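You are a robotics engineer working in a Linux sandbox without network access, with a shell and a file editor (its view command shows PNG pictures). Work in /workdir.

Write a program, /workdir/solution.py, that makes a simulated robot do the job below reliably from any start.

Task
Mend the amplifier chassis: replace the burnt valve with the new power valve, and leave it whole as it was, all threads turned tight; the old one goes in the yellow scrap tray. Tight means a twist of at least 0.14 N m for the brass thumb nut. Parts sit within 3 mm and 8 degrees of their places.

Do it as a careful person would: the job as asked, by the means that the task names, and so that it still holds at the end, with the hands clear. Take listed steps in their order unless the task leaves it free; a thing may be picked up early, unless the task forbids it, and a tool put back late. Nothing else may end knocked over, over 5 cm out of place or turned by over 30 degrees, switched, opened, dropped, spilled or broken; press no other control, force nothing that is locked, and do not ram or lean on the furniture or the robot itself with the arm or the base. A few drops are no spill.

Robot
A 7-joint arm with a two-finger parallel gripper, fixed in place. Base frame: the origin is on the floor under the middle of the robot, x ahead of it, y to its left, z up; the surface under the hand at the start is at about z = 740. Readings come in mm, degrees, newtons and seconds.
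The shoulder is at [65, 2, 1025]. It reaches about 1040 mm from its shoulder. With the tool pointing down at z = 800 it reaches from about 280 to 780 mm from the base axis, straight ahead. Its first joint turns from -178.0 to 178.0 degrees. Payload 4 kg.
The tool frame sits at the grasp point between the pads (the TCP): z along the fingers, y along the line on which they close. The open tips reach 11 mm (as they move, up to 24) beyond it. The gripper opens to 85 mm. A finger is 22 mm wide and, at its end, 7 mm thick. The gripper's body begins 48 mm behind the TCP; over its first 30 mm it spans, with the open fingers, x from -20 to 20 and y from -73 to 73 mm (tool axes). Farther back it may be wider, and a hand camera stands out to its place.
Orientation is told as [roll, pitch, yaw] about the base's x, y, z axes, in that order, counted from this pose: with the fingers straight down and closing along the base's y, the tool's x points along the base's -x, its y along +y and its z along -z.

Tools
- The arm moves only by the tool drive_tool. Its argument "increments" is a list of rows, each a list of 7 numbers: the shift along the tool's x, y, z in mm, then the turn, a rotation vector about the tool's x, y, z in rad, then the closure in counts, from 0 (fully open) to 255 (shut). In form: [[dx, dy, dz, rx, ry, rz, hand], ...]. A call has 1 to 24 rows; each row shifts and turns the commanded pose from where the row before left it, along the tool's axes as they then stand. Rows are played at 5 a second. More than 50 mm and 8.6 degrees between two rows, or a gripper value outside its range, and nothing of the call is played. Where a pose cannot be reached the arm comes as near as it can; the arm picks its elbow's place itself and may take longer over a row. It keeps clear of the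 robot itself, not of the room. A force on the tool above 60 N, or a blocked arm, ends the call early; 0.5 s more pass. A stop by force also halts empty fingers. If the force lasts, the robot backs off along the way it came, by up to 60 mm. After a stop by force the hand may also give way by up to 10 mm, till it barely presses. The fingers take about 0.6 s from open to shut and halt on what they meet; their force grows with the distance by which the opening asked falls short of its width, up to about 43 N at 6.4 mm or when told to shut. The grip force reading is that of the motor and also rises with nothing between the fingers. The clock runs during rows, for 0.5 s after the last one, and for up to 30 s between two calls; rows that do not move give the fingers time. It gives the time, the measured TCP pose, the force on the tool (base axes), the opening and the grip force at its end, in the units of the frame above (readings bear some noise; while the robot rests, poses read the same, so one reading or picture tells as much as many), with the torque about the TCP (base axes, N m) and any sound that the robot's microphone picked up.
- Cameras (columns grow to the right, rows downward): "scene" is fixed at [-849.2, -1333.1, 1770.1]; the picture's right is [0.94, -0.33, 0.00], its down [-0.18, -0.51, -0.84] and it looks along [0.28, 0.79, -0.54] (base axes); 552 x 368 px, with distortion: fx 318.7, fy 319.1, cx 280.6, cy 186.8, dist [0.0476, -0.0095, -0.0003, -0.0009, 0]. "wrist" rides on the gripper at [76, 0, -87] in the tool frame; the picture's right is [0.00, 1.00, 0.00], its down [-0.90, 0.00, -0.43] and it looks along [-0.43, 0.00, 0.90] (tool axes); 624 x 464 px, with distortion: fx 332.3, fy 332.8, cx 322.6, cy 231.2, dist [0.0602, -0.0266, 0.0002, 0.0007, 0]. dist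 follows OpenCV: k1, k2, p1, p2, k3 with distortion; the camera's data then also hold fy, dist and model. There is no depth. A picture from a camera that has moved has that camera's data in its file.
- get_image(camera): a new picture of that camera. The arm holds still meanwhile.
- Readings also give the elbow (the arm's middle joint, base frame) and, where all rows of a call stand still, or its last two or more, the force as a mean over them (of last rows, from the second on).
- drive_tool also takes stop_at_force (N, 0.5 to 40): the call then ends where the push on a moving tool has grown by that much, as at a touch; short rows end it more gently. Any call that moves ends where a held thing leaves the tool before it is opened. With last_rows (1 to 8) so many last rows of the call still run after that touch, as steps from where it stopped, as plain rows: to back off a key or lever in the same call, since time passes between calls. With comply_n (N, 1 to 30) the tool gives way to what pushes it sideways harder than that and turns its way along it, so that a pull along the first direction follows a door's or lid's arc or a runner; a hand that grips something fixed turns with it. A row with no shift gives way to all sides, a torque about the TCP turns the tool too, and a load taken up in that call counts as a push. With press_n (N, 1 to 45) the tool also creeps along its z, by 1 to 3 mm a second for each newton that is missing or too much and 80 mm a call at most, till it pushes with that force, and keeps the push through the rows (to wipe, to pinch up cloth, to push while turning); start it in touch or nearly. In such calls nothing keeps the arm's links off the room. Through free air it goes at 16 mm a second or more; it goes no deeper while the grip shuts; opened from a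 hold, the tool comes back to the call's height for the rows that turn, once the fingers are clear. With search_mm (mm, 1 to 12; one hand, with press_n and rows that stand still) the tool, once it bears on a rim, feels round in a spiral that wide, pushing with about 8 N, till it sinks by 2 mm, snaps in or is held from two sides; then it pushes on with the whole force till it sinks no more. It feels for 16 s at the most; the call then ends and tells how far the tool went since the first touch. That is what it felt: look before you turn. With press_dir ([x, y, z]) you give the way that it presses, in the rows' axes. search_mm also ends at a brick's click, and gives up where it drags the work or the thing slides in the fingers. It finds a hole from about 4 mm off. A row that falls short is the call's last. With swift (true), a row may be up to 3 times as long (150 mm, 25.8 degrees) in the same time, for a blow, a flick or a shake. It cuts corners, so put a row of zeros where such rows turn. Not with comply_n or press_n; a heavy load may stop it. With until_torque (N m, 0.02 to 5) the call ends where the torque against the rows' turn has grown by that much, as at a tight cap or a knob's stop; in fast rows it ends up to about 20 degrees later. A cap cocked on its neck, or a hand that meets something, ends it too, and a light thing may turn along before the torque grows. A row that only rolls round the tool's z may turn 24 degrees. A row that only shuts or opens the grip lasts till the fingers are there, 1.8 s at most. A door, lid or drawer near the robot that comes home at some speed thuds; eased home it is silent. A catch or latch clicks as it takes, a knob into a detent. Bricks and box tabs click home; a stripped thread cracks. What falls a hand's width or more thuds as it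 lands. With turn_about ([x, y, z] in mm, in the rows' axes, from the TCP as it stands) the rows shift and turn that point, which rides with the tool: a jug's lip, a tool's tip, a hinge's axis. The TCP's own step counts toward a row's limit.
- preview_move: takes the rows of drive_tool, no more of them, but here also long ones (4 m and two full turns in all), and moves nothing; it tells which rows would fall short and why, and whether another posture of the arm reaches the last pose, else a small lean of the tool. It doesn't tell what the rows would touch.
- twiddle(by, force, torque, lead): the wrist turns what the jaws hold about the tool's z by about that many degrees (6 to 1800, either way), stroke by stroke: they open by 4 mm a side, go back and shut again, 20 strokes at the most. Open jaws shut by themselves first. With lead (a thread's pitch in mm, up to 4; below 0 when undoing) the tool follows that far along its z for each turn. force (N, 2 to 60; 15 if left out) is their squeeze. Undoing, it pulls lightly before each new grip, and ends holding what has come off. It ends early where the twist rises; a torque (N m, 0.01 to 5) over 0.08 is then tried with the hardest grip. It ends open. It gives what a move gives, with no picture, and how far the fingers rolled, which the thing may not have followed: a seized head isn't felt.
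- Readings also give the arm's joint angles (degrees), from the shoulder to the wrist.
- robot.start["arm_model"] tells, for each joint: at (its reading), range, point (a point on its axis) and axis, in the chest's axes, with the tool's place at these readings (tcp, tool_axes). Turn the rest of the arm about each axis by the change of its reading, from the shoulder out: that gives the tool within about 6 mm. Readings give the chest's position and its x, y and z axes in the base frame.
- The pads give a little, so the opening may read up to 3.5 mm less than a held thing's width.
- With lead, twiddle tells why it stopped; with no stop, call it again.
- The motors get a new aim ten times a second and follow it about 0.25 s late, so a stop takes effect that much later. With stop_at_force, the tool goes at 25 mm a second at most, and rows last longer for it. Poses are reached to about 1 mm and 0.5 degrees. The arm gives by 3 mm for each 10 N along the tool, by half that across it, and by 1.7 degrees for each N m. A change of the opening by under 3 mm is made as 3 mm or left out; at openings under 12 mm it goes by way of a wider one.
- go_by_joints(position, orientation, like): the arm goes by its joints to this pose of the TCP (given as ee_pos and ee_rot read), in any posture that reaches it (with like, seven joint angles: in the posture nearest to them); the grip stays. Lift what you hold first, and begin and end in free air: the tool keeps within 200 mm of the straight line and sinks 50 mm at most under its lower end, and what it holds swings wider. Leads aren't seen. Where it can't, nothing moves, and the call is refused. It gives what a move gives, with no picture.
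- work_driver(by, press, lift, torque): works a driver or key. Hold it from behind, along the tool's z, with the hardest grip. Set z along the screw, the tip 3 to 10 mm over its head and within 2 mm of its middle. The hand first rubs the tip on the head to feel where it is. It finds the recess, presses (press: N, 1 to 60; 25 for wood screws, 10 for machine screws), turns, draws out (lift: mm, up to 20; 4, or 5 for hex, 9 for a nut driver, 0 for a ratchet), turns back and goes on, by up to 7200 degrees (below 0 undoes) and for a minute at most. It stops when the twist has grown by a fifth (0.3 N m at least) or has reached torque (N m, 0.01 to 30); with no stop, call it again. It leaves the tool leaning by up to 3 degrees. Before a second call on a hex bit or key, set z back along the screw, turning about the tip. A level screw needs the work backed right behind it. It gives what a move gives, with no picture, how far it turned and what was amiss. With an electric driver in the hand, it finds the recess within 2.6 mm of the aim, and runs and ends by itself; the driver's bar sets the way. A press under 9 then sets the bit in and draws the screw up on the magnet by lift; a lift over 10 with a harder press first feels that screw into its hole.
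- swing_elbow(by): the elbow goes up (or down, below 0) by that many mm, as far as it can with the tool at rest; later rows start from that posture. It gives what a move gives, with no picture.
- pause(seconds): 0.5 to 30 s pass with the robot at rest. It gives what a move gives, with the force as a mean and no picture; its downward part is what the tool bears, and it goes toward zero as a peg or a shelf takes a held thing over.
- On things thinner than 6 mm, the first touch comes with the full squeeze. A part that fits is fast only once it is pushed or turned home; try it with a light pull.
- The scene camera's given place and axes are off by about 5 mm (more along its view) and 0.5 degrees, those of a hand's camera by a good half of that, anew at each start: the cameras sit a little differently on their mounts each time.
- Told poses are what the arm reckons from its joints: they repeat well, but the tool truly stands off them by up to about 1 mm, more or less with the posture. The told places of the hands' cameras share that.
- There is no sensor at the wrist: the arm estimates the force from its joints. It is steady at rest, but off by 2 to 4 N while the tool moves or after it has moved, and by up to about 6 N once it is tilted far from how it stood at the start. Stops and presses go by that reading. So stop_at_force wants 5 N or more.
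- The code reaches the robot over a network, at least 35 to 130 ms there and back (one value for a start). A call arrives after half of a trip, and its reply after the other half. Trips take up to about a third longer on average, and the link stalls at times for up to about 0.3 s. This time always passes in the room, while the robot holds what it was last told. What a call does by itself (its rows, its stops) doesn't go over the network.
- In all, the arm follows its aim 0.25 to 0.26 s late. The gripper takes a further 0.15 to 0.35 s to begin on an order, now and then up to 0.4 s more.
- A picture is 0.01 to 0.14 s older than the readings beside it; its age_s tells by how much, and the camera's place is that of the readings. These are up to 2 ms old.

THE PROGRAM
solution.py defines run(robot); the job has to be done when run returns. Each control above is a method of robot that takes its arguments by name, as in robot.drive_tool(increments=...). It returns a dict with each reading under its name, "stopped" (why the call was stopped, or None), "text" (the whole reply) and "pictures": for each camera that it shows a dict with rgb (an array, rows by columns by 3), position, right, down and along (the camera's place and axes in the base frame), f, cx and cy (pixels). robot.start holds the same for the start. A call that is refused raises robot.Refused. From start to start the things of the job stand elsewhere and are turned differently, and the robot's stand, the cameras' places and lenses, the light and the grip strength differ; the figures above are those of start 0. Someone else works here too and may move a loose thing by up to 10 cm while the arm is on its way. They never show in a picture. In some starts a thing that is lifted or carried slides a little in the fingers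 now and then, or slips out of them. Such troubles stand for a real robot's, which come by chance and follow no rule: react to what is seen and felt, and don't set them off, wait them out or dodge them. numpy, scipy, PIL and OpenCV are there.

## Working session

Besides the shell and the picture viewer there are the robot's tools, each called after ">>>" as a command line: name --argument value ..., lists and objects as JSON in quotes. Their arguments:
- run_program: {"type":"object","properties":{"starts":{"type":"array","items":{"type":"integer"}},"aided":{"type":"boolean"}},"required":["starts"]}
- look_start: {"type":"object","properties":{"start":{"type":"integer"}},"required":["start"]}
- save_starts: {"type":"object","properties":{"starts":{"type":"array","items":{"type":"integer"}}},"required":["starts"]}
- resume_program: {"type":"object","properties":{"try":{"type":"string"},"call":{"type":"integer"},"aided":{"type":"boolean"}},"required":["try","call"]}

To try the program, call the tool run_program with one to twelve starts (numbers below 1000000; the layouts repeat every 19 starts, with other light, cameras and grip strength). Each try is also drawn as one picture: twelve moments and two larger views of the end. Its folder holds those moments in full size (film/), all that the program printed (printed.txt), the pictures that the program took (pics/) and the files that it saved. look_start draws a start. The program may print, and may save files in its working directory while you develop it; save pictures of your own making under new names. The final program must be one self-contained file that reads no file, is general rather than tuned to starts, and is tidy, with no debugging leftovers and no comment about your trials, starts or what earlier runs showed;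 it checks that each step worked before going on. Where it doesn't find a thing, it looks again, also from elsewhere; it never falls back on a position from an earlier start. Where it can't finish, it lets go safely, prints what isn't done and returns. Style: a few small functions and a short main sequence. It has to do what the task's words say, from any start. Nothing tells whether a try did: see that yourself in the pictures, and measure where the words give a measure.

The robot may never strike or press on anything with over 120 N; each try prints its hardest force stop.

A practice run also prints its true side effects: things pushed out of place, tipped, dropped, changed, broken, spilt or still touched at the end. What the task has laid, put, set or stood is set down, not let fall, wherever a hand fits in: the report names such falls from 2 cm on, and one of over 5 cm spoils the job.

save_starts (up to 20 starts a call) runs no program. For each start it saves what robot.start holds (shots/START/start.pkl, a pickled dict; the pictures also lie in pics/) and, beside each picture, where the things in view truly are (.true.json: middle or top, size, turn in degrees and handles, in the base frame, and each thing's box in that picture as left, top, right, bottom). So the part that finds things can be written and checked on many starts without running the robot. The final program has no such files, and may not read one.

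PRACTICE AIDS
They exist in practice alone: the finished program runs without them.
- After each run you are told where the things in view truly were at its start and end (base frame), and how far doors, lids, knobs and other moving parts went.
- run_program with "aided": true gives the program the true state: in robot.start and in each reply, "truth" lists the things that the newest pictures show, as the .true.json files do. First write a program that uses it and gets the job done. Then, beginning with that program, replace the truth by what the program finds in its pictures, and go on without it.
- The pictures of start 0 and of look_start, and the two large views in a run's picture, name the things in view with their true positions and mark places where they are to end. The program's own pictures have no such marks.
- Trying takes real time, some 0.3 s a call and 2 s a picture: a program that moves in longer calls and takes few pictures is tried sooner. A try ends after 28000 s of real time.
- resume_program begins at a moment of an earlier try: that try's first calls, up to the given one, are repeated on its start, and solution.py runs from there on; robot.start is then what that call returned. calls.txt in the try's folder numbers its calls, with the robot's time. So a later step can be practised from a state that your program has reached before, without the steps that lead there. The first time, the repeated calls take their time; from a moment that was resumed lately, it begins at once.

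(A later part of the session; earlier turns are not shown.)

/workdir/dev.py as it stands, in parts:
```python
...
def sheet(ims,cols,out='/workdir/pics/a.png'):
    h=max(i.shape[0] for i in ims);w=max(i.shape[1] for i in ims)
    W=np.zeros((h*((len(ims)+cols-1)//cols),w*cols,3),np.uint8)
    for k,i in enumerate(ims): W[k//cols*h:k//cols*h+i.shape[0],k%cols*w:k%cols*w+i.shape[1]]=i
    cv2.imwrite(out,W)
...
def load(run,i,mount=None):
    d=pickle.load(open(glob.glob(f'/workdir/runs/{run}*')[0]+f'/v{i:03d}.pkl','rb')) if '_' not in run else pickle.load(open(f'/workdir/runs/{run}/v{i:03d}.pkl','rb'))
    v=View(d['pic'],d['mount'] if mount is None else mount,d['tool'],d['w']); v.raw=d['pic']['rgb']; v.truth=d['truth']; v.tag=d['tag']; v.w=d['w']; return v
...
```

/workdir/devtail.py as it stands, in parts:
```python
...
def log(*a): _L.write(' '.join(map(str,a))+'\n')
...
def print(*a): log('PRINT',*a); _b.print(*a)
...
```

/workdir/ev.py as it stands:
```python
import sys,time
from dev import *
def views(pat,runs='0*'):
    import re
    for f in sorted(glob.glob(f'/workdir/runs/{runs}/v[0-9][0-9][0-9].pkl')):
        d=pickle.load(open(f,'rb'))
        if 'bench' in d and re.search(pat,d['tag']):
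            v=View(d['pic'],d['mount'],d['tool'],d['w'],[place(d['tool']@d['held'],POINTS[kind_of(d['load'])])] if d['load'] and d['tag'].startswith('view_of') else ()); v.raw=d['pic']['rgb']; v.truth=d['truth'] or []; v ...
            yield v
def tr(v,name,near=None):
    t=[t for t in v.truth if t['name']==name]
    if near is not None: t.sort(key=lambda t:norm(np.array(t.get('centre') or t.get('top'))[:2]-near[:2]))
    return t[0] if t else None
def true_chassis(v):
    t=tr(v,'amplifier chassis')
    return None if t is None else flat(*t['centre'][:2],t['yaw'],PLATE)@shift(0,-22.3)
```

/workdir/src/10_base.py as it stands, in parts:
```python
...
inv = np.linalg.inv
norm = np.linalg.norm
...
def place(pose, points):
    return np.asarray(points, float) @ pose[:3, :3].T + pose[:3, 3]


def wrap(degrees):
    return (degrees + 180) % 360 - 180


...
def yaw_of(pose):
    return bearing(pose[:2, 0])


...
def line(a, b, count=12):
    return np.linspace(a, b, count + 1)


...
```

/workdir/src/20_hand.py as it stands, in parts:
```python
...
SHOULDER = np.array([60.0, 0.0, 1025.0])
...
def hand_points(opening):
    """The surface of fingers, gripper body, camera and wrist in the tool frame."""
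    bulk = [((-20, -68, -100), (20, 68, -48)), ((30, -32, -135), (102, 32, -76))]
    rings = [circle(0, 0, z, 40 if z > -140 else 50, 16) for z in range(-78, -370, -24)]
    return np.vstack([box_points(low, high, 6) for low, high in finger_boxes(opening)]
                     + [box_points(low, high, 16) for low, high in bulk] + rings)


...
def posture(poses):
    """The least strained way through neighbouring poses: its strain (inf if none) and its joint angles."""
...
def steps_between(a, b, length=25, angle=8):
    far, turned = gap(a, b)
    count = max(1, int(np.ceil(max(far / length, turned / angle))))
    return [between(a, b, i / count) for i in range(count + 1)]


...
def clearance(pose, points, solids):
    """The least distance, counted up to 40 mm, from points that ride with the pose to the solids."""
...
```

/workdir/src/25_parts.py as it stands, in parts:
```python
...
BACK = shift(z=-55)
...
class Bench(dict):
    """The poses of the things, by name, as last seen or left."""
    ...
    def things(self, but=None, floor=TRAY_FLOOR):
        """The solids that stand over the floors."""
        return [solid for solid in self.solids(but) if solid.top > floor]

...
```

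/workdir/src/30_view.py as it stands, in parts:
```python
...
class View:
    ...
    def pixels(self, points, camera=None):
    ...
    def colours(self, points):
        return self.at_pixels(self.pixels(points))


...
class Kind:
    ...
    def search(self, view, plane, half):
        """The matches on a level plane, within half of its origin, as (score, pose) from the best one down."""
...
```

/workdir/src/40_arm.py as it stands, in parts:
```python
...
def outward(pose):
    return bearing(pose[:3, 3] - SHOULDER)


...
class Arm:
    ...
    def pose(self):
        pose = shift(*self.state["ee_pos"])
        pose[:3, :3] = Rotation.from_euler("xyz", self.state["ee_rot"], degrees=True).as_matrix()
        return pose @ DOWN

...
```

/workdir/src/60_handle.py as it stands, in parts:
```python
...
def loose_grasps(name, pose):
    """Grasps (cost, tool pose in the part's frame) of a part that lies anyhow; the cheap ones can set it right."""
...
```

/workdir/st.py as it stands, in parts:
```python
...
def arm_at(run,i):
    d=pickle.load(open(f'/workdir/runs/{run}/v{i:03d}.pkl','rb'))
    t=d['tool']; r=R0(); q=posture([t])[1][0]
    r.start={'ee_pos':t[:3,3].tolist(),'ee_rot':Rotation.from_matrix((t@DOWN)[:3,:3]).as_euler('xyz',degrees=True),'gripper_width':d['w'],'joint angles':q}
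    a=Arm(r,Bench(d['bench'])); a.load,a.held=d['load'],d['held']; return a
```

```bash
cd /workdir; for s in 214 226; do echo == $s; n=$(grep -n "nut slipped" runs/028_start$s/log.txt | tail -1 | cut -d: -f1); sed -n "$((n-16)),$((n+16))p" runs/028_start$s/log.txt | cut -c1-260; done
```

```text
== 214
    t728 W1101 move<travel<view_of [445.9, -244.5, 837.8] [-0.2, 17.6, 179.9] F [0.6, 1.1, 0.6] Tz 0.08 w 55.2 q [-55, 31, -21, 116, 0, 20, 39] 
  [look 64] view_of<lookouts<find_lying<locate
LOCATED left nut chassis [  26. -119.  -42.] board [100. -90.  13.] tilt 0
    t730 W1103 grip<plan_grasp<lay_out [445.9, -244.4, 837.7] [-0.2, 17.6, 179.9] F [0.7, 0.8, 0.6] Tz 0.09 w 34.4 q [-55, 31, -21, 116, 0, 20, 39] 
    t731 W1104 grip<plan_grasp<reach_for [445.9, -244.4, 837.7] [-0.2, 17.6, 179.9] F [0.6, 0.8, 0.6] Tz 0.09 w 34.4 q [-55, 31, -21, 116, 0, 20, 39] 
    t733 W1105 move<go_up<travel [445.7, -244.2, 959.9] [-0.1, 17.6, 179.9] F [1.7, 0.3, 0.4] Tz -0.07 w 34.4 q [-58, 18, -24, 106, -4, 42, 39] 
    t738 W1110 by_joints<swing<travel [491.1, -244.6, 956.4] [0.0, 0.0, -71.5] F [-0.4, 0.1, 0.4] Tz 0.15 w 34.4 q [-30, 29, -1, 83, 1, 66, 137] 
    t740 W1111 move<travel<reach_for [491.5, -244.8, 830.8] [-0.1, 0.0, -71.5] F [0.0, 1.2, 0.6] Tz 0.06 w 34.4 q [-30, 39, -1, 93, 0, 47, 137] 
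  [look 65] reach_for<take<set_on_stud<fit_nut
    t741 W1113 move<settle<reach_for [491.5, -244.3, 814.3] [0.0, 0.0, -71.5] F [1.2, 1.5, 1.3] Tz 0.2 w 34.4 q [-30, 40, -1, 94, 1, 45, 137] 
    t742 W1114 by_joints<settle<reach_for [491.7, -244.1, 814.7] [0.0, 0.0, -71.5] F [1.3, 1.6, 1.4] Tz 0.19 w 34.4 q [-30, 40, -1, 94, 1, 45, 137] 
  [look 66] reach_for<take<set_on_stud<fit_nut
    t744 W1117 move<reach_for<take [491.4, -244.2, 776.4] [-0.1, 0.0, -71.5] F [1.1, -0.5, 1.1] Tz 0.17 w 34.4 q [-30, 44, -1, 95, 1, 40, 136] 
    t745 W1119 grip<take<set_on_stud [491.4, -244.2, 776.6] [0.0, 0.0, -71.5] F [0.6, -0.6, 0.4] Tz 0.17 w 20.5 q [-30, 44, -1, 95, 1, 40, 136] 
    t747 W1122 move<lift<take [491.7, -243.5, 801.2] [0.0, 0.0, -71.5] F [0.5, -0.2, -2.1] Tz 0.16 w 20.5 q [-30, 41, -1, 94, 1, 43, 136] 
    t749 W1124 move<go_up<travel [491.3, -243.2, 958.9] [0.0, 0.0, -71.5] F [2.7, -0.6, 0.4] Tz 0.19 w 0.0 q [-31, 29, -3, 83, 1, 66, 136] stopped in row 5: the held thing left the tool; the commanded pose is now the measured one
PRINT Trouble: the left nut slipped out of the fingers.
    t751 W1126 move<travel<view_of [549.9, -190.1, 1029.7] [-0.2, 17.5, -105.1] F [0.9, -0.4, -0.7] Tz 0.1 w 0.0 q [-31, 33, -1, 65, -16, 86, 107] 
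  [look 67] view_of<lookouts<find<find_chassis
    t753 W1131 grip [550.0, -189.9, 1029.6] [-0.1, 17.6, -104.9] F [1.1, -0.3, -0.8] Tz 0.08 w 58.3 q [-32, 33, -1, 65, -16, 86, 107] 
    t755 W1132 move<travel<view_of [479.5, -288.3, 836.7] [-0.1, 17.8, -104.9] F [1.0, 1.0, 0.1] Tz 0.38 w 58.3 q [-44, 45, 0, 82, -16, 62, 127] 
  [look 68] view_of<lookouts<find_lying<locate
    t757 W1135 move<travel<view_of [570.6, -302.1, 836.8] [-0.1, 17.6, -119.8] F [0.0, 0.4, -1.3] Tz 0.1 w 58.3 q [-38, 51, 1, 68, -20, 65, 109] 
  [look 69] view_of<find_lying<locate<locate
    t759 W1138 move<go_up<travel [570.5, -302.2, 955.2] [0.2, 17.6, -119.7] F [1.7, 1.1, -0.4] Tz -0.01 w 58.3 q [-38, 44, 3, 59, -20, 80, 105] 
    t767 W1144 by_joints<swing<travel [591.5, -257.4, 954.3] [-0.1, -12.7, 105.2] F [1.4, -0.1, -0.5] Tz 0.15 w 58.3 q [-30, 50, 1, 46, -9, 92, -43] 
    t768 W1145 move<travel<view_of [591.2, -257.1, 850.9] [-0.1, -12.8, 105.2] F [1.7, -0.7, -0.6] Tz 0.23 w 58.3 q [-30, 54, 1, 56, -10, 78, -41] 
  [look 70] view_of<examine<find_lying<locate
LOCATED left nut chassis [107. -49. -44.] board [114.  16.  11.] tilt 88
    t780 W1164 grip<plan_grasp<reach_for [591.3, -257.2, 851.1] [-0.1, -12.7, 105.2] F [1.6, -0.7, -0.6] Tz 0.23 w 34.4 q [-30, 54, 1, 56, -10, 78, -41] 
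PRINT Trouble: the left nut is out of reach.
    t782 W1166 move<go_up<travel [591.6, -257.2, 958.4] [-0.1, -12.6, 105.2] F [1.4, 0.2, -1.8] Tz 0.14 w 34.4 q [-29, 50, 1, 45, -10, 93, -43] 
    t784 W1168 move<travel<view_of [539.1, -104.6, 1029.2] [0.0, 17.4, 119.9] F [1.1, 0.8, 0.0] Tz -0.08 w 34.4 q [0, 18, 3, 89, 15, 62, -62] 
== 226
    t590 W846 move<travel<view_of [290.5, 362.3, 837.6] [0.1, 17.7, 135.3] F [1.7, 1.3, 3.3] Tz -0.01 w 55.4 q [59, 37, -13, 101, 29, 54, -136] 
  [look 50] view_of<lookouts<find_lying<locate
LOCATED left nut chassis [  20. -101.  -42.] board [-79. -89.  13.] tilt 0
    t591 W848 grip<plan_grasp<lay_out [290.5, 362.2, 837.7] [0.0, 17.6, 135.2] F [1.7, 1.2, 3.4] Tz -0.02 w 34.3 q [59, 37, -13, 101, 29, 54, -136] 
    t592 W850 grip<plan_grasp<reach_for [290.5, 362.2, 837.6] [0.0, 17.6, 135.2] F [1.7, 1.4, 3.3] Tz -0.02 w 34.3 q [59, 37, -13, 101, 29, 54, -136] 
    t594 W851 move<go_up<travel [290.5, 362.2, 959.9] [0.0, 17.6, 135.2] F [2.7, 0.9, -0.2] Tz -0.2 w 34.3 q [57, 26, -17, 92, 24, 72, -127] 
    t608 W861 by_joints<swing<travel [322.8, 330.0, 956.5] [0.0, 0.1, 13.5] F [1.2, -0.9, 1.8] Tz 0.11 w 34.3 q [32, 22, -26, 97, 11, 61, 131] 
    t610 W862 move<travel<reach_for [322.9, 330.2, 830.6] [0.0, 0.2, 13.5] F [2.0, -0.5, 2.3] Tz 0.11 w 34.3 q [36, 33, -20, 107, 17, 41, 126] 
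  [look 51] reach_for<take<set_on_stud<fit_nut
    t611 W865 move<settle<reach_for [323.1, 330.6, 814.5] [0.0, 0.2, 13.5] F [2.4, 0.4, 3.2] Tz 0.09 w 34.3 q [37, 35, -20, 108, 18, 38, 125] 
    t612 W865 by_joints<settle<reach_for [323.1, 330.3, 814.7] [0.0, 0.1, 13.5] F [2.2, -0.1, 3.2] Tz 0.04 w 34.3 q [37, 35, -20, 108, 18, 38, 125] 
  [look 52] reach_for<take<set_on_stud<fit_nut
    t614 W868 move<reach_for<take [323.2, 330.1, 776.1] [0.0, 0.1, 13.6] F [2.6, 1.3, 3.7] Tz 0.16 w 34.3 q [39, 40, -17, 110, 21, 33, 122] 
    t616 W870 grip<take<set_on_stud [323.5, 330.1, 775.9] [0.0, 0.1, 13.5] F [2.4, 1.1, 3.6] Tz 0.14 w 21.4 q [39, 40, -17, 110, 21, 33, 122] 
    t618 W873 move<lift<take [323.8, 330.6, 802.0] [0.0, 0.1, 13.5] F [3.4, -0.3, 0.1] Tz -0.02 w 21.4 q [37, 37, -19, 109, 19, 37, 124] 
    t619 W875 move<go_up<travel [323.5, 331.0, 960.1] [0.0, 0.1, 13.5] F [2.0, 0.4, 1.2] Tz -0.03 w 0.0 q [31, 23, -28, 97, 11, 62, 130] 
PRINT Trouble: the left nut slipped out of the fingers.
    t620 W877 by_joints<swing<travel [323.7, 330.8, 959.3] [0.0, 0.1, 13.5] F [2.1, 0.3, 1.8] Tz -0.04 w 0.0 q [31, 23, -27, 97, 11, 62, 130] heard: thud | stopped: the held thing left the tool; the commanded pose is now the measured one
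    t623 W879 move<travel<view_of [421.4, 378.4, 1029.4] [-0.2, 17.5, -45.2] F [1.8, 1.5, -0.4] Tz 0.07 w 0.0 q [26, 33, -18, 68, -7, 81, 94] 
  [look 53] view_of<lookouts<find<find_chassis
    t626 W883 grip [420.6, 377.9, 1029.5] [-0.1, 17.5, -45.1] F [1.7, 1.3, 0.1] Tz 0.15 w 58.7 q [26, 32, -18, 68, -7, 80, 94] 
    t627 W885 move<travel<view_of [345.6, 290.7, 955.3] [0.0, 17.7, -60.0] F [2.1, 1.5, -0.2] Tz 0.13 w 58.7 q [18, 19, -17, 105, -14, 55, 92] 
    t629 W886 move<travel<view_of [346.1, 291.4, 837.1] [-0.2, 17.7, -59.9] F [2.5, 1.3, 2.2] Tz 0.35 w 58.7 q [19, 31, -16, 113, -15, 35, 98] 
  [look 54] view_of<lookouts<find_lying<locate
    t631 W890 move<travel<view_of [315.8, 340.8, 837.8] [0.2, 17.5, -89.9] F [1.2, 2.1, 0.7] Tz 0.09 w 58.7 q [37, 27, -8, 121, -24, 20, 67] 
  [look 55] view_of<find_lying<locate<locate
LOCATED left nut chassis [-28. -70. -55.] board [-126.  -55.    0.] tilt 180
    t633 W892 grip<plan_grasp<reach_for [316.6, 340.8, 838.0] [0.1, 17.6, -89.9] F [1.4, 2.4, 0.4] Tz 0.15 w 33.7 q [37, 27, -8, 121, -24, 21, 67] 
PRINT Trouble: the left nut is out of reach.
    t635 W895 move<travel<view_of [387.3, 364.6, 1029.9] [0.1, 17.5, -89.9] F [4.1, 1.9, -1.3] Tz 0.21 w 33.7 q [39, 17, 0, 91, -15, 60, 56] 
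  [look 56] view_of<lookouts<find<find_chassis
    t638 W899 grip [387.4, 364.6, 1029.8] [0.1, 17.6, -89.9] F [3.7, 1.7, -0.7] Tz 0.19 w 58.7 q [39, 17, 0, 91, -15, 60, 57] 
    t641 W902 move<travel<view_of [315.7, 342.3, 824.1] [0.1, 17.6, -89.9] F [1.3, 0.7, 1.7] Tz 0.35 w 58.7 q [37, 29, -8, 121, -26, 18, 69] 
```

```bash
cd /workdir; cat > t93.py <<'E'
from ev import *
ims=[]
for run,ii in (('028_start214',(69,70)),('028_start226',(54,55))):
    for i in ii:
        v=load(run,i); ims.append(cv2.resize(np.uint8(v.raw)[...,::-1],None,fx=1.25,fy=1.25))
        print(run,i,[t for t in v.truth if 'nut' in t['name']])
sheet(ims,2)
E
python t93.py; grep -n -E "PRINT|LOCATED|look" runs/028_start202/log.txt | awk -F: '$1>285 && $1<500' | cut -c1-120
```

```text
028_start214 69 [{'name': 'brass thumb nut', 'centre': [592.0, -261.0, 760.0], 'size': [22.0, 22.0, 13.0], 'yaw': 116.0, 'tilt': 90, 'foot_top_z': [746.0, 775.0]}]
028_start214 70 [{'name': 'brass thumb nut', 'centre': [592.0, -261.0, 760.0], 'size': [22.0, 22.0, 13.0], 'yaw': 116.0, 'tilt': 90, 'foot_top_z': [746.0, 775.0]}]
028_start226 54 [{'name': 'brass thumb nut', 'centre': [314.0, 388.0, 756.0], 'size': [22.0, 22.0, 13.0], 'yaw': 82.0, 'tilt': 180, 'foot_top_z': [750.0, 763.0]}]
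028_start226 55 [{'name': 'brass thumb nut', 'centre': [314.0, 388.0, 756.0], 'size': [22.0, 22.0, 13.0], 'yaw': 82.0, 'tilt': 180, 'foot_top_z': [750.0, 763.0]}]
286:LOCATED right nut chassis [184. -23. -42.] board [103. -51.  13.] tilt 0
292:  [look 54] reach_for<take<set_on_stud<fit_nut
295:  [look 55] reach_for<take<set_on_stud<fit_nut
300:PRINT Trouble: the right nut slipped out of the fingers.
302:  [look 56] view_of<lookouts<find<find_chassis
309:  [look 57] view_of<lookouts<find_lying<locate
313:  [look 58] view_of<find_lying<locate<locate
314:LOCATED right nut chassis [173. -91. -42.] board [  83. -117.   13.] tilt 0
318:  [look 59] reach_for<take<set_on_stud<fit_nut
321:  [look 60] reach_for<take<set_on_stud<fit_nut
326:PRINT Trouble: the right nut slipped out of the fingers.
328:  [look 61] view_of<lookouts<find<find_chassis
331:  [look 62] view_of<lookouts<find_lying<locate
335:  [look 63] view_of<find_lying<locate<locate
339:  [look 64] view_of<find_lying<locate<locate
341:  [look 65] view_of<examine<find_lying<locate
343:  [look 66] view_of<find_lying<locate<locate
347:  [look 67] view_of<examine<find_lying<locate
350:  [look 68] view_of<lookouts<find_lying<locate
352:  [look 69] view_of<find_lying<locate<locate
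354:  [look 70] view_of<examine<find_lying<locate
356:  [look 71] view_of<find_lying<locate<locate
360:  [look 72] view_of<examine<find_lying<locate
364:  [look 73] view_of<find_lying<locate<locate
366:  [look 74] view_of<examine<find_lying<locate
368:  [look 75] view_of<lookouts<find_lying<locate
370:  [look 76] view_of<find_lying<locate<locate
372:  [look 77] view_of<examine<find_lying<locate
374:  [look 78] view_of<find_lying<locate<locate
376:  [look 79] view_of<examine<find_lying<locate
380:  [look 80] view_of<find_lying<locate<locate
382:  [look 81] view_of<examine<find_lying<locate
385:  [look 82] view_of<lookouts<find_lying<locate
388:  [look 83] view_of<find_lying<locate<locate
390:  [look 84] view_of<examine<find_lying<locate
392:  [look 85] view_of<find_lying<locate<locate
396:  [look 86] view_of<examine<find_lying<locate
398:  [look 87] view_of<find_lying<locate<locate
400:  [look 88] view_of<examine<find_lying<locate
403:  [look 89] view_of<lookouts<find_lying<locate
405:  [look 90] view_of<find_lying<locate<locate
407:  [look 91] view_of<examine<find_lying<locate
409:  [look 92] view_of<find_lying<locate<locate
411:  [look 93] view_of<examine<find_lying<locate
413:  [look 94] view_of<find_lying<locate<locate
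417:  [look 95] view_of<examine<find_lying<locate
420:  [look 96] view_of<lookouts<find_lying<locate
422:  [look 97] view_of<find_lying<locate<locate
424:  [look 98] view_of<examine<find_lying<locate
425:LOCATED right nut chassis [289. -81. -39.] board [ 200. -122.   16.] tilt 82
427:PRINT Trouble: the right nut is out of reach.
429:  [look 99] view_of<lookouts<find<find_chassis
432:  [look 100] view_of<lookouts<find_lying<locate
434:  [look 101] view_of<find_lying<locate<locate
436:  [look 102] view_of<examine<find_lying<locate
438:  [look 103] view_of<find_lying<locate<locate
440:  [look 104] view_of<examine<find_lying<locate
442:  [look 105] view_of<find_lying<locate<locate
444:  [look 106] view_of<examine<find_lying<locate
445:LOCATED right nut chassis [254. -75. -27.] board [ 166. -112.   28.] tilt 89
448:  [look 107] reach_for<take<lay_out<fit_nut
451:  [look 108] reach_for<take<lay_out<fit_nut
452:PRINT Trouble: the right nut is not where it should be.
455:  [look 109] view_of<lookouts<find<find_chassis
458:  [look 110] view_of<lookouts<find_lying<locate
460:  [look 111] view_of<examine<find_lying<locate
462:  [look 112] view_of<examine<find_lying<locate
464:  [look 113] view_of<find_lying<locate<locate
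466:  [look 114] view_of<examine<find_lying<locate
469:  [look 115] view_of<lookouts<find_lying<locate
471:  [look 116] view_of<find_lying<locate<locate
473:  [look 117] view_of<examine<find_lying<locate
475:  [look 118] view_of<find_lying<locate<locate
477:  [look 119] view_of<examine<find_lying<locate
479:  [look 120] view_of<find_lying<locate<locate
481:  [look 121] view_of<examine<find_lying<locate
485:  [look 122] view_of<lookouts<find_lying<locate
487:  [look 123] view_of<find_lying<locate<locate
489:  [look 124] view_of<examine<find_lying<locate
491:  [look 125] view_of<find_lying<locate<locate
495:  [look 126] view_of<examine<find_lying<locate
497:  [look 127] view_of<examine<find_lying<locate
498:LOCATED right nut chassis [256. -74. -40.] board [ 169. -110.   15.] tilt 96
```

View /workdir/pics/a.png

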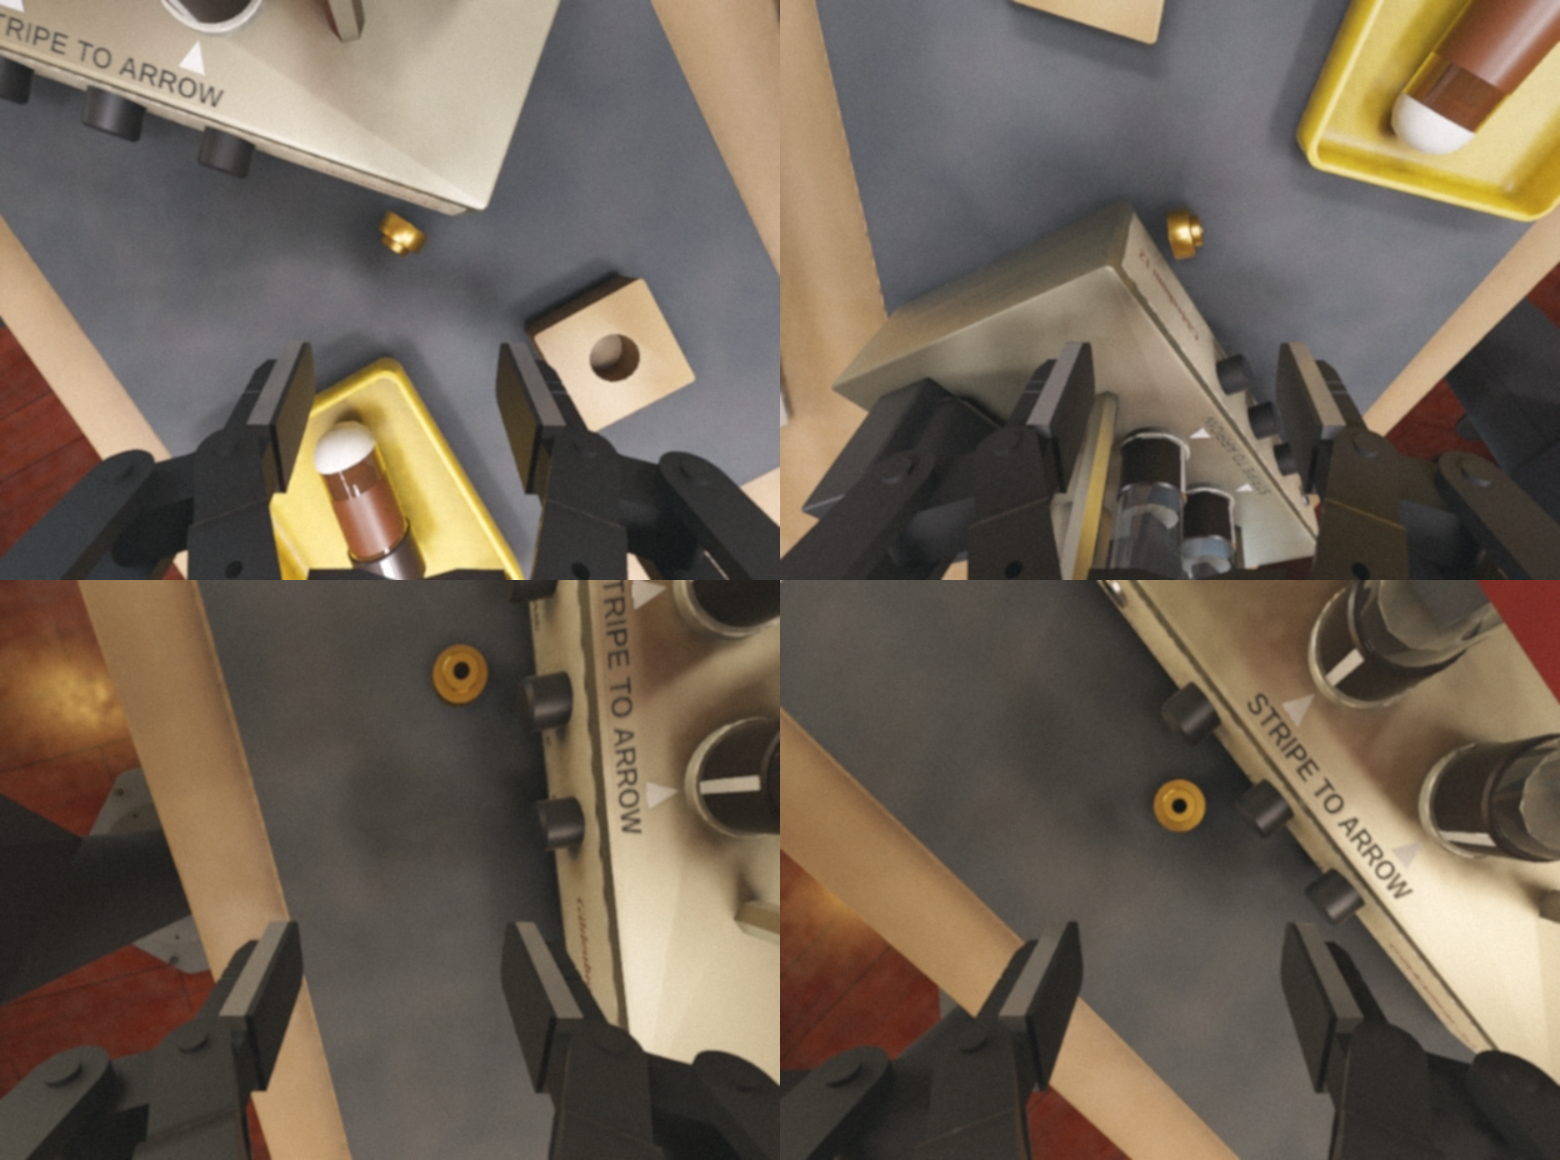

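```bash
cd /workdir; cat st.py; cat mock4.py | head -60; cat > t94.py <<'E'
from ev import *
ims=[]
for i in (57,58,60,61,62,63,68,75,82,89,96,100):
    v=load('028_start202',i); ims.append(cv2.resize(np.uint8(v.raw)[...,::-1],None,fx=.64,fy=.64))
    print(i,[(t['centre'],t['tilt']) for t in v.truth if 'nut' in t['name']])
sheet(ims,4)
E
python t94.py;  sed -n 292,330p runs/028_start202/log.txt | cut -c1-230
```

```text
"""rebuild an Arm from a recorded view"""
from ev import *
class R0:
    class Refused(Exception): pass
def arm_at(run,i):
    d=pickle.load(open(f'/workdir/runs/{run}/v{i:03d}.pkl','rb'))
    t=d['tool']; r=R0(); q=posture([t])[1][0]
    r.start={'ee_pos':t[:3,3].tolist(),'ee_rot':Rotation.from_matrix((t@DOWN)[:3,:3]).as_euler('xyz',degrees=True),'gripper_width':d['w'],'joint angles':q}
    a=Arm(r,Bench(d['bench'])); a.load,a.held=d['load'],d['held']; return a
"""guard lying on its back (or side) at random places: mock4.py seed count roll"""
from mock import *
import mock
rng=np.random.default_rng(int(sys.argv[1])); roll=float(sys.argv[3])
for n in range(int(sys.argv[2])):
    i=int(rng.integers(19)); world(i); r=Robot(i); OUT.clear(); t0=time.time()
    W['new valve']=W['block']@turn('z',0)
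    arm=Arm(r,Bench()); mock.survey(arm); b=arm.bench; b['new valve']=W['new valve']; arm.go_up()
    del b['guard']
    for nm in STUDS:
        P=[p for c,p in open_places(b,'nut') if c<3]; W[nm]=b[nm]=b.rest(nm,raised(P[rng.integers(len(P))],30),760)
    while True:
        p=W['board']@flat(rng.uniform(-280,280),rng.uniform(-130,120),rng.uniform(0,360),30)@turn('x',roll)
        p=b.rest('guard',p,752)
        if clearance(p,POINTS['guard'],b.things(floor=MAT))>3 and norm(p[:2,3]-W['chassis'][:2,3])<230: break
    W['guard']=b['guard']=p
    try: lay_out(arm,'guard',guard_grasps)
    except Failed as e: OUT.append('FAILED '+str(e))
    print(i,place(inv(W['chassis']),p[:3,3])[:2].round(),'cpu %.0f'%(time.time()-t0),' | '.join(OUT).replace('guard','').replace('take','T'),flush=True)
57 [([319.0, 261.0, 756.0], 0)]
58 [([319.0, 261.0, 756.0], 0)]
60 [([319.0, 261.0, 756.0], 0)]
61 [([249.0, 510.0, 900.0], 0)]
62 []
63 []
68 []
75 []
82 []
89 [([249.0, 510.0, 900.0], 0)]
96 []
100 []
  [look 54] reach_for<take<set_on_stud<fit_nut
    t790 W1105 move<settle<reach_for [379.6, 291.7, 813.9] [0.0, 0.2, -4.4] F [1.2, 0.1, 3.1] Tz 0.09 w 34.0 q [40, 34, -2, 107, 1, 38, 131] 
    t791 W1106 by_joints<settle<reach_for [380.2, 291.4, 814.6] [0.0, 0.1, -4.4] F [1.0, 0.1, 2.8] Tz 0.0 w 34.0 q [39, 34, -3, 107, 3, 38, 130] 
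  [look 55] reach_for<take<set_on_stud<fit_nut
    t793 W1108 move<reach_for<take [380.8, 291.7, 776.3] [0.0, 0.1, -4.4] F [1.6, 1.2, 2.8] Tz 0.19 w 34.0 q [39, 39, -3, 108, 3, 32, 130] 
    t795 W1110 grip<take<set_on_stud [380.8, 291.7, 776.6] [0.0, 0.1, -4.4] F [1.3, 1.3, 3.1] Tz 0.18 w 21.8 q [39, 39, -3, 108, 3, 32, 130] 
    t797 W1113 move<lift<take [380.3, 292.5, 801.2] [0.0, 0.1, -4.4] F [-0.3, 1.9, -0.1] Tz -0.09 w 21.8 q [39, 36, -4, 107, 3, 36, 129] 
    t798 W1116 move<go_up<travel [379.7, 292.1, 960.3] [0.1, 0.1, -4.4] F [1.8, -0.4, 0.0] Tz 0.11 w 0.0 q [38, 21, -5, 96, 2, 62, 131] heard: thud | stopped in row 5: the held thing left the tool; the commanded pose is now the me
PRINT Trouble: the right nut slipped out of the fingers.
    t800 W1118 move<travel<view_of [330.9, 431.3, 1029.7] [-0.2, 17.3, -29.9] F [0.8, 1.2, 0.6] Tz 0.07 w 0.0 q [43, 30, -7, 70, -13, 82, 102] 
  [look 56] view_of<lookouts<find<find_chassis
    t807 W1125 by_joints<<genexpr><by_joints [187.5, 399.6, 1108.8] [11.0, -1.0, -87.4] F [1.5, 0.3, 0.7] Tz -0.03 w 0.0 q [77, 13, -3, 81, 11, 84, 10] 
    t808 W1126 by_joints<<genexpr><by_joints [185.9, 387.2, 1159.1] [12.5, 5.8, -87.3] F [1.9, -0.3, 1.5] Tz 0.07 w 0.0 q [76, 6, -4, 80, 11, 84, 11] 
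    t810 W1127 by_joints<<genexpr><by_joints [184.9, 378.4, 1183.6] [13.6, 8.9, -87.2] F [2.3, 1.0, 1.4] Tz -0.05 w 0.0 q [76, 2, -4, 80, 11, 85, 11] 
    t815 W1130 move<swing<travel [144.9, 363.6, 1204.4] [9.8, 28.1, -122.8] F [3.2, 1.0, 1.0] Tz 0.05 w 0.0 q [-9, 9, -117, 88, 36, 85, -52] out of reach, approached as far as the arm can: row 6 (row 6: the arm would meet the robo
    t816 W1131 move<travel<view_of [144.5, 363.6, 1204.4] [9.9, 28.6, -123.1] F [2.9, 1.0, 1.1] Tz 0.06 w 0.0 q [-9, 9, -117, 88, 37, 85, -53] out of reach, approached as far as the arm can: row 1 (row 1: the arm would meet the ro
    t820 W1135 move<travel<view_of [389.5, 247.3, 836.4] [-0.3, 17.6, -75.1] F [0.2, 0.7, 2.2] Tz 0.02 w 0.0 q [-20, 78, -97, 113, 72, 74, 11] 
  [look 57] view_of<lookouts<find_lying<locate
    t823 W1138 move<go_up<travel [387.9, 247.2, 958.6] [-0.4, 17.6, -75.1] F [0.0, 2.3, -0.6] Tz 0.08 w 0.0 q [-20, 68, -108, 104, 58, 84, 14] 
    t829 W1142 by_joints<swing<travel [352.6, 229.0, 958.9] [-0.2, 17.5, -45.0] F [-0.3, 1.8, 1.1] Tz -0.01 w 0.0 q [22, 18, -2, 104, -17, 64, 118] 
    t831 W1144 move<travel<view_of [352.7, 228.7, 837.5] [0.1, 17.5, -44.9] F [-0.4, 1.7, 1.0] Tz -0.03 w 0.0 q [20, 30, -5, 114, -20, 43, 125] 
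  [look 58] view_of<find_lying<locate<locate
LOCATED right nut chassis [173. -91. -42.] board [  83. -117.   13.] tilt 0
    t833 W1146 grip<plan_grasp<lay_out [352.7, 228.8, 837.5] [0.1, 17.5, -44.8] F [-0.4, 1.8, 0.9] Tz -0.03 w 34.0 q [20, 30, -5, 114, -20, 43, 125] 
    t834 W1147 grip<plan_grasp<reach_for [352.7, 228.8, 837.5] [0.1, 17.5, -44.8] F [-0.5, 1.7, 0.9] Tz -0.03 w 34.0 q [20, 30, -5, 114, -20, 43, 125] 
    t836 W1148 move<travel<reach_for [319.4, 261.5, 831.8] [0.1, 0.2, -4.3] F [1.5, -0.4, 0.5] Tz -0.1 w 34.0 q [41, 27, -4, 118, 2, 34, 127] 
  [look 59] reach_for<take<set_on_stud<fit_nut
    t837 W1150 move<settle<reach_for [320.1, 260.4, 815.0] [0.1, 0.2, -4.4] F [0.3, 1.5, 1.4] Tz 0.16 w 34.0 q [41, 29, -4, 119, 3, 31, 127] 
    t838 W1151 by_joints<settle<reach_for [320.2, 260.5, 815.1] [0.1, 0.2, -4.4] F [0.3, 1.4, 1.4] Tz 0.15 w 34.0 q [41, 29, -4, 119, 3, 31, 127] 
  [look 60] reach_for<take<set_on_stud<fit_nut
    t840 W1153 move<reach_for<take [320.0, 260.4, 776.6] [0.0, 0.2, -4.4] F [1.7, 0.4, 2.9] Tz 0.2 w 34.0 q [42, 34, -3, 120, 4, 24, 126] 
    t842 W1155 grip<take<set_on_stud [320.0, 260.4, 776.5] [0.0, 0.2, -4.4] F [1.8, 0.1, 3.2] Tz 0.16 w 20.4 q [42, 34, -3, 120, 4, 24, 126] 
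    t844 W1157 move<lift<take [319.8, 260.4, 802.0] [0.1, 0.2, -4.4] F [1.7, 0.5, -1.4] Tz -0.16 w 20.4 q [41, 31, -4, 120, 4, 29, 126] 
    t845 W1159 move<go_up<travel [319.7, 260.8, 936.7] [0.3, 0.1, -4.5] F [1.2, 1.4, 0.6] Tz -0.01 w 0.0 q [39, 15, -6, 110, 1, 54, 128] stopped in row 5: the held thing left the tool; the commanded pose is now the measured one
PRINT Trouble: the right nut slipped out of the fingers.
    t848 W1162 move<travel<view_of [323.9, 420.7, 1028.4] [0.0, 17.4, -45.1] F [1.0, 0.5, 0.3] Tz 0.04 w 0.0 q [44, 25, -4, 79, -16, 74, 90] heard: thud, thud
  [look 61] view_of<lookouts<find<find_chassis
    t851 W1166 grip [323.9, 420.7, 1028.2] [-0.1, 17.4, -45.1] F [1.1, 0.4, 0.3] Tz 0.04 w 59.2 q [44, 25, -4, 79, -16, 74, 90] 
    t854 W1168 move<travel<view_of [352.3, 227.7, 809.5] [-0.1, 17.4, -45.1] F [0.2, 1.1, 1.9] Tz 0.04 w 59.2 q [21, 33, -4, 115, -22, 38, 128] 
```

View /workdir/pics/a.png

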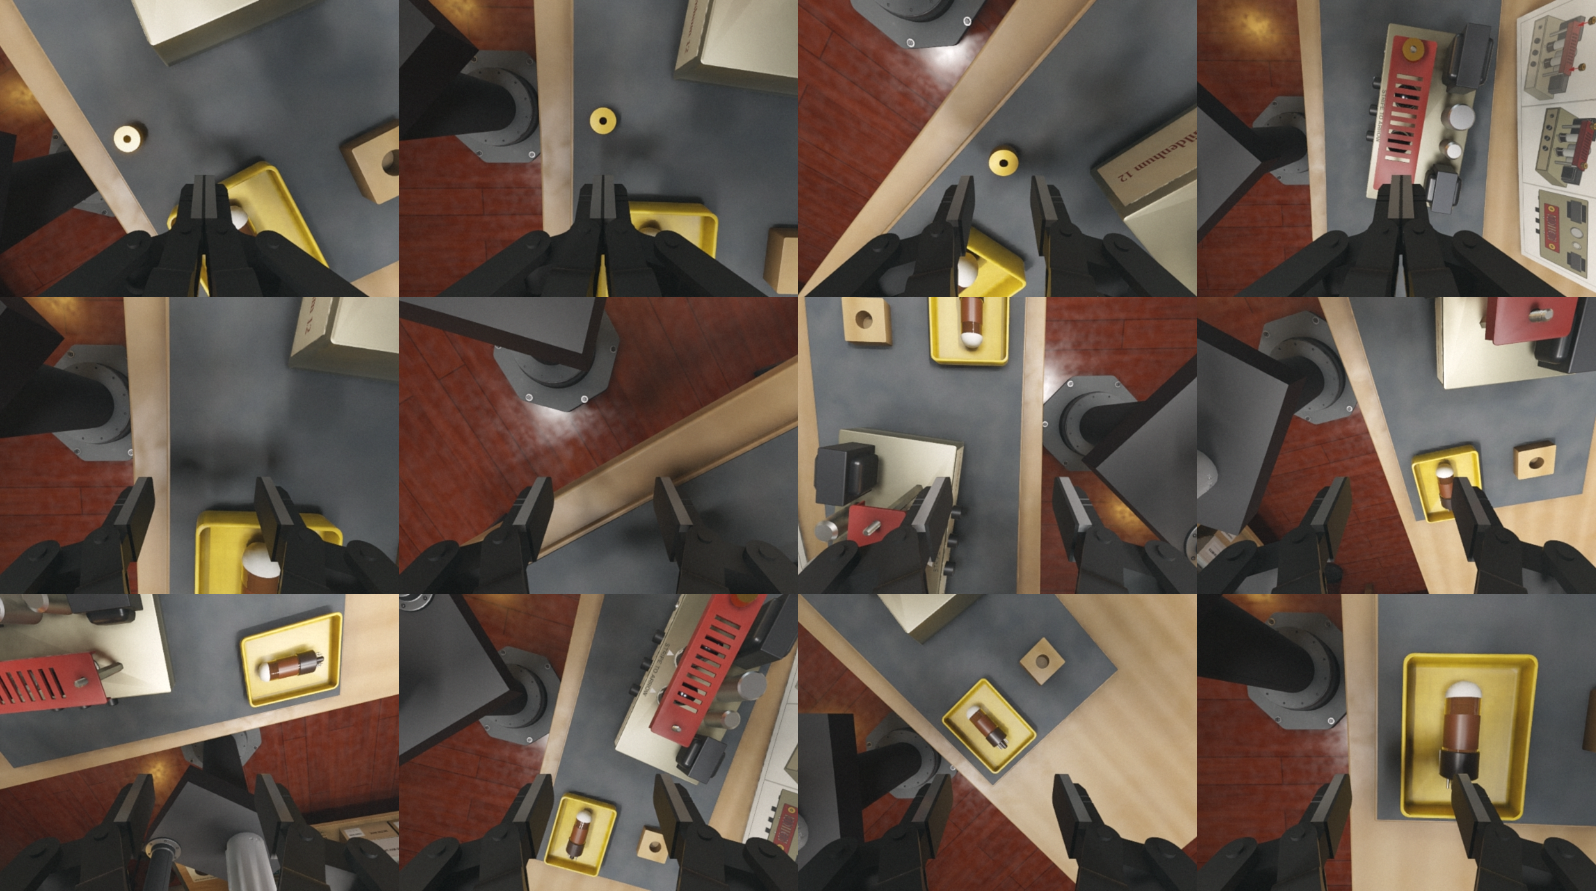

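```bash
cd /workdir; cat > t95.py <<'E'
from ev import *
import re,os
rows=[]
for f in sorted(glob.glob('runs/02[0-8]_*/log.txt')):
    L=open(f).read().split('\n'); run=f.split('/')[1]
    for k,l in enumerate(L):
        m=re.match(r'PRINT Trouble: the (left|right) nut slipped',l)
        if not m: continue
        prev=[x for x in L[:k] if x.startswith('    t')][-1]
        pos=np.array(eval(re.search(r'\[[^\]]*\]',prev).group(0)))
        looks=[int(re.search(r'look (\d+)',x).group(1)) for x in L[k:k+60] if '[look' in x]
        last=[x for x in L[:k] if 'grip<take' in x or 'twiddle<' in x][-1]
        if not looks or not os.path.exists(f'runs/{run}/v{looks[0]:03d}.pkl'): continue
        d=pickle.load(open(f'runs/{run}/v{looks[0]:03d}.pkl','rb')); b=Bench(d['bench'])
        nxt=[x for x in L[k:] if x.startswith('LOCATED '+m.group(1))][:1]
        c=place(inv(b['chassis']),pos); bd=place(inv(b['board']),pos)
        e=np.array(re.search(r'chassis \[([^\]]*)\]',nxt[0]).group(1).split(),float) if nxt else None
        print(run,'off' if 'twiddle' in last else 'mat','from chassis',c[:2].round(),'board',bd[:2].round(),'->',e,nxt and nxt[0].split()[-1],'moved',None if e is None else round(norm(e[:2]-c[:2])))
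E
python t95.py
```

```text
023_start156 off from chassis [71.  1.] board [26. 31.] -> [ 160. -108.  -42.] 0 moved 141
025_start164 off from chassis [89. 13.] board [18. -3.] -> [197.   8. -42.] 0 moved 108
025_start164 mat from chassis [-69.  -0.] board [-140.    4.] -> [-115.  -88.  -44.] 89 moved 99
025_start164 mat from chassis [-160.  -89.] board [-242.  -72.] -> [-118. -112.  -42.] 0 moved 48
025_start165 off from chassis [166. -34.] board [  23. -108.] -> [171. -28. -42.] 0 moved 8
025_start166 off from chassis [-189.    9.] board [-201.   29.] -> [-188.   12.  -42.] 0 moved 3
025_start167 off from chassis [ 108. -179.] board [101. -70.] -> [ 107. -181.  -42.] 0 moved 2
025_start167 off from chassis [163. -28.] board [31. 75.] -> [153. -27. -42.] 0 moved 10
025_start168 off from chassis [   9. -101.] board [ -19. -110.] -> [  2. -96. -42.] 0 moved 8
025_start168 off from chassis [ 130. -172.] board [120. -90.] -> [ 127. -173.  -42.] 0 moved 4
025_start170 off from chassis [-182.   11.] board [-220.  -31.] -> [-257.  171.  -54.] 88 moved 176
025_start171 off from chassis [ -91. -102.] board [-260.  -72.] -> [ -94. -105.  -42.] 0 moved 4
025_start173 off from chassis [-122.  -93.] board [-260.  -71.] -> [-122.  -93.  -42.] 0 moved 1
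025_start175 off from chassis [ 122. -109.] board [ 81. -70.] -> [ 122. -109.  -42.] 0 moved 0
026_start179 mat from chassis [-182.   41.] board [-243.  -90.] -> [-182.   43.  -42.] 0 moved 2
027_start189 off from chassis [ -67. -106.] board [ -80. -110.] -> [ -68. -107.  -42.] 0 moved 2
027_start200 mat from chassis [ -4. 168.] board [-181.   89.] -> [-14. 160. -44.] 89 moved 13
027_start200 mat from chassis [ -9. 164.] board [-180.   83.] -> [-47. 158. -55.] 180 moved 39
027_start200 mat from chassis [-59. 169.] board [-216.   47.] -> [ -5. 142. -42.] 0 moved 60
027_start202 off from chassis [-71.   1.] board [-146.    6.] -> [-151. -108.  -42.] 0 moved 135
028_start202 mat from chassis [183. -24.] board [102. -52.] -> [173. -91. -42.] 0 moved 68
028_start202 mat from chassis [172. -91.] board [  83. -117.] -> [289. -81. -39.] 82 moved 117
028_start208 mat from chassis [-187.   -9.] board [-221.  -50.] -> [-188.   -5.  -42.] 0 moved 4
028_start214 mat from chassis [  25. -119.] board [ 98. -90.] -> [107. -49. -44.] 88 moved 107
028_start223 mat from chassis [ -4. -99.] board [ -41. -109.] -> [ -4. -96. -42.] 0 moved 3
028_start226 mat from chassis [  20. -101.] board [-79. -89.] -> [-28. -70. -55.] 180 moved 57
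```

```bash
cd /workdir; cat > t96.py <<'E'
from st import *
import collections
for run,i in (('028_start214',71),('028_start226',56)):
    arm=arm_at(run,i); name='left nut'; p=arm.bench[name]; arm.state['gripper_width']=34
    print(run,place(inv(arm.bench['chassis']),p[:3,3]),'axis',inv(arm.bench['chassis'])[:3,:3]@p[:3,2],'dist',norm(p[:2,3]-SHOULDER[:2]),'outward in chassis',wrap(outward(p)-yaw_of(arm.bench['chassis'])))
    S=arm.bench.things(name); bare=hand_points(34); out=[]
    for c,g in loose_grasps(name,p):
        poses=[p@g@BACK,p@g]
        ds=[min(clearance(q,bare,[s]) for q in steps_between(*poses,12)) for s in S]; k=int(np.argmin(ds))
        t=inv(arm.bench['chassis'])@poses[1]
        out.append((-round(ds[k],1),round(posture(poses)[0],1),round(c,1),place(inv(arm.bench['chassis']),S[k].pose[:3,3])[:2].round().tolist(),S[k].top,t[:3,2].round(2).tolist(),t[:3,0].round(2).tolist()))
    for o in sorted(out)[:14]: print('  ',o)
E
python t96.py
```

```text
028_start214 [107.4  -49.33 -43.85] axis [0.29 0.96 0.04] dist 596.2082859506044 outward in chassis 22.229728061825313
   (np.float64(9.6), np.float64(0.0), np.float64(10.7), [-0.0, -48.0], 792, [-0.17, 0.67, -0.72], [0.46, 0.7, 0.54])
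   (np.float64(9.6), np.float64(0.0), np.float64(12.7), [-0.0, -48.0], 792, [0.37, 0.77, -0.52], [-0.03, 0.56, 0.83])
   (np.float64(9.6), np.float64(0.0), np.float64(13.8), [-0.0, -48.0], 792, [-0.17, 0.67, -0.72], [-0.46, -0.7, -0.54])
   (np.float64(9.7), np.float64(0.0), np.float64(1.8), [-0.0, -48.0], 792, [0.01, -0.0, -1.0], [0.29, 0.96, -0.0])
   (np.float64(9.7), np.float64(0.0), np.float64(5.6), [-0.0, -48.0], 792, [0.01, -0.0, -1.0], [-0.29, -0.96, 0.0])
   (np.float64(9.7), np.float64(0.0), np.float64(9.1), [-0.0, -48.0], 792, [0.0, 0.63, -0.78], [0.35, 0.73, 0.59])
   (np.float64(9.7), np.float64(0.0), np.float64(10.7), [-0.0, -48.0], 792, [0.06, 0.74, -0.67], [0.34, 0.61, 0.71])
   (np.float64(9.7), np.float64(0.0), np.float64(12.2), [-0.0, -48.0], 792, [0.0, 0.63, -0.78], [-0.35, -0.73, -0.59])
   (np.float64(9.7), np.float64(0.0), np.float64(14.2), [-0.0, -48.0], 792, [0.06, 0.74, -0.67], [-0.34, -0.61, -0.71])
   (np.float64(9.7), np.float64(0.1), np.float64(6.6), [-0.0, -48.0], 792, [-0.35, 0.31, -0.88], [0.35, 0.92, 0.19])
   (np.float64(9.7), np.float64(0.1), np.float64(9.6), [-0.0, -48.0], 792, [-0.35, 0.31, -0.88], [-0.35, -0.92, -0.19])
   (np.float64(9.7), np.float64(inf), np.float64(5.2), [-0.0, -48.0], 792, [-0.49, -0.3, -0.82], [0.07, 0.92, -0.38])
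   (np.float64(9.7), np.float64(inf), np.float64(5.8), [-0.0, -48.0], 792, [-0.49, -0.3, -0.82], [-0.07, -0.92, 0.38])
   (np.float64(9.8), np.float64(0.0), np.float64(12.6), [-0.0, -48.0], 792, [0.13, 0.85, -0.52], [0.32, 0.46, 0.83])
028_start226 [-28.38 -70.18 -55.  ] axis [ 0. -0. -1.] dist 464.6327558587484 outward in chassis 107.02980887623335
   (np.float64(-1.1), np.float64(inf), np.float64(13.4), [-0.0, -48.0], 792, [0.01, 0.85, -0.53], [0.01, 0.53, 0.85])
   (np.float64(1.4), np.float64(0.4), np.float64(14.1), [-0.0, -48.0], 792, [0.0, 0.21, -0.98], [-0.02, -0.98, -0.21])
   (np.float64(2.4), np.float64(0.5), np.float64(23.8), [-0.0, -48.0], 792, [0.0, -0.0, -1.0], [-0.02, -1.0, 0.0])
   (np.float64(3.3), np.float64(inf), np.float64(13.4), [-0.0, -48.0], 792, [-0.17, 0.83, -0.53], [-0.11, 0.52, 0.85])
   (np.float64(3.6), np.float64(1.0), np.float64(23.8), [-0.0, -48.0], 792, [0.0, 0.0, -1.0], [0.21, -0.98, 0.0])
   (np.float64(4.0), np.float64(inf), np.float64(13.4), [-0.0, -48.0], 792, [0.2, 0.82, -0.53], [0.13, 0.51, 0.85])
   (np.float64(4.3), np.float64(0.1), np.float64(23.8), [-0.0, -48.0], 792, [0.0, -0.0, -1.0], [-0.24, -0.97, 0.0])
   (np.float64(5.8), np.float64(0.6), np.float64(14.1), [-0.0, -48.0], 792, [-0.04, 0.2, -0.98], [0.2, -0.96, -0.21])
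   (np.float64(6.5), np.float64(0.0), np.float64(14.1), [-0.0, -48.0], 792, [0.05, 0.2, -0.98], [-0.23, -0.95, -0.21])
   (np.float64(7.8), np.float64(inf), np.float64(13.4), [-0.0, -48.0], 792, [-0.36, 0.77, -0.53], [-0.22, 0.48, 0.85])
   (np.float64(8.3), np.float64(1.0), np.float64(13.4), [-0.0, -48.0], 792, [0.38, 0.76, -0.53], [0.24, 0.47, 0.85])
   (np.float64(8.9), np.float64(inf), np.float64(13.4), [-0.0, -48.0], 792, [-0.52, 0.67, -0.53], [-0.32, 0.42, 0.85])
   (np.float64(9.0), np.float64(0.9), np.float64(23.8), [-0.0, -48.0], 792, [0.0, 0.0, -1.0], [0.42, -0.91, 0.0])
   (np.float64(9.3), np.float64(0.4), np.float64(23.8), [-0.0, 1.0], np.float64(893.4149725878959), [0.0, 0.0, -1.0], [0.61, -0.79, 0.0])
```

```bash
cd /workdir; cat > t97.py <<'E'
from ev import *
cands=[]
for v in views('find_in_socket|find_stripe|examine|tell_valves','028_start2[012]*'):
    b=Bench(v.d['bench']); e=place(inv(b['chassis']),v.camera[:3,3])
    P=place(b['chassis'],[(x,-50,-27) for x in range(-120,121,20)]); px=v.pixels(P)
    ok=np.isfinite(v.colours(P[None])[0,:,0]).sum()
    cands.append((ok,e,v))
front=sorted([c for c in cands if c[1][1]<-110],key=lambda c:-c[0])[:3]
top=sorted([c for c in cands if -75<c[1][1]<-45],key=lambda c:-c[0])[:3]
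ims=[]
def grid_im(v,fn,us,vs):
    U,V=np.meshgrid(us,vs); ch=Bench(v.d['bench'])['chassis']
    im=np.uint8(np.nan_to_num(v.colours(place(ch,fn(U,V))),nan=255).clip(0,255))[...,::-1].copy()
    for i,u in enumerate(us):
        if abs(u/20-round(u/20))<1e-3: cv2.line(im,(i,0),(i,8),(0,255,0)); cv2.putText(im,str(round(u)),(i-12,20),0,.4,(0,255,0))
    for j,w in enumerate(vs):
        if abs(w/10-round(w/10))<1e-3: cv2.line(im,(0,j),(8,j),(0,255,0)); cv2.putText(im,str(round(w)),(10,j+4),0,.4,(0,255,0))
    return im
for c in front: print(c[2].id,c[0],c[1]); ims.append(grid_im(c[2],lambda U,V:np.dstack([U,0*U-56,V]),np.arange(-140,140,.2),np.arange(0,-50,-.2)))
for c in top: print(c[2].id,c[0],c[1]); ims.append(grid_im(c[2],lambda U,V:np.dstack([U,V,0*U-27]),np.arange(-140,140,.2),np.arange(-25,-75,-.2)))
sheet(ims,1)
E
python t97.py
```

```text
028_start202:044 13 [  51.11 -141.7   198.63]
028_start205:042 13 [  24.21 -146.84  205.98]
028_start207:045 13 [-392.36 -144.91  170.08]
028_start207:041 13 [-163.61  -50.    179.08]
028_start202:119 12 [340.67 -63.28 113.39]
028_start202:043 10 [116.13 -63.87 170.73]
```

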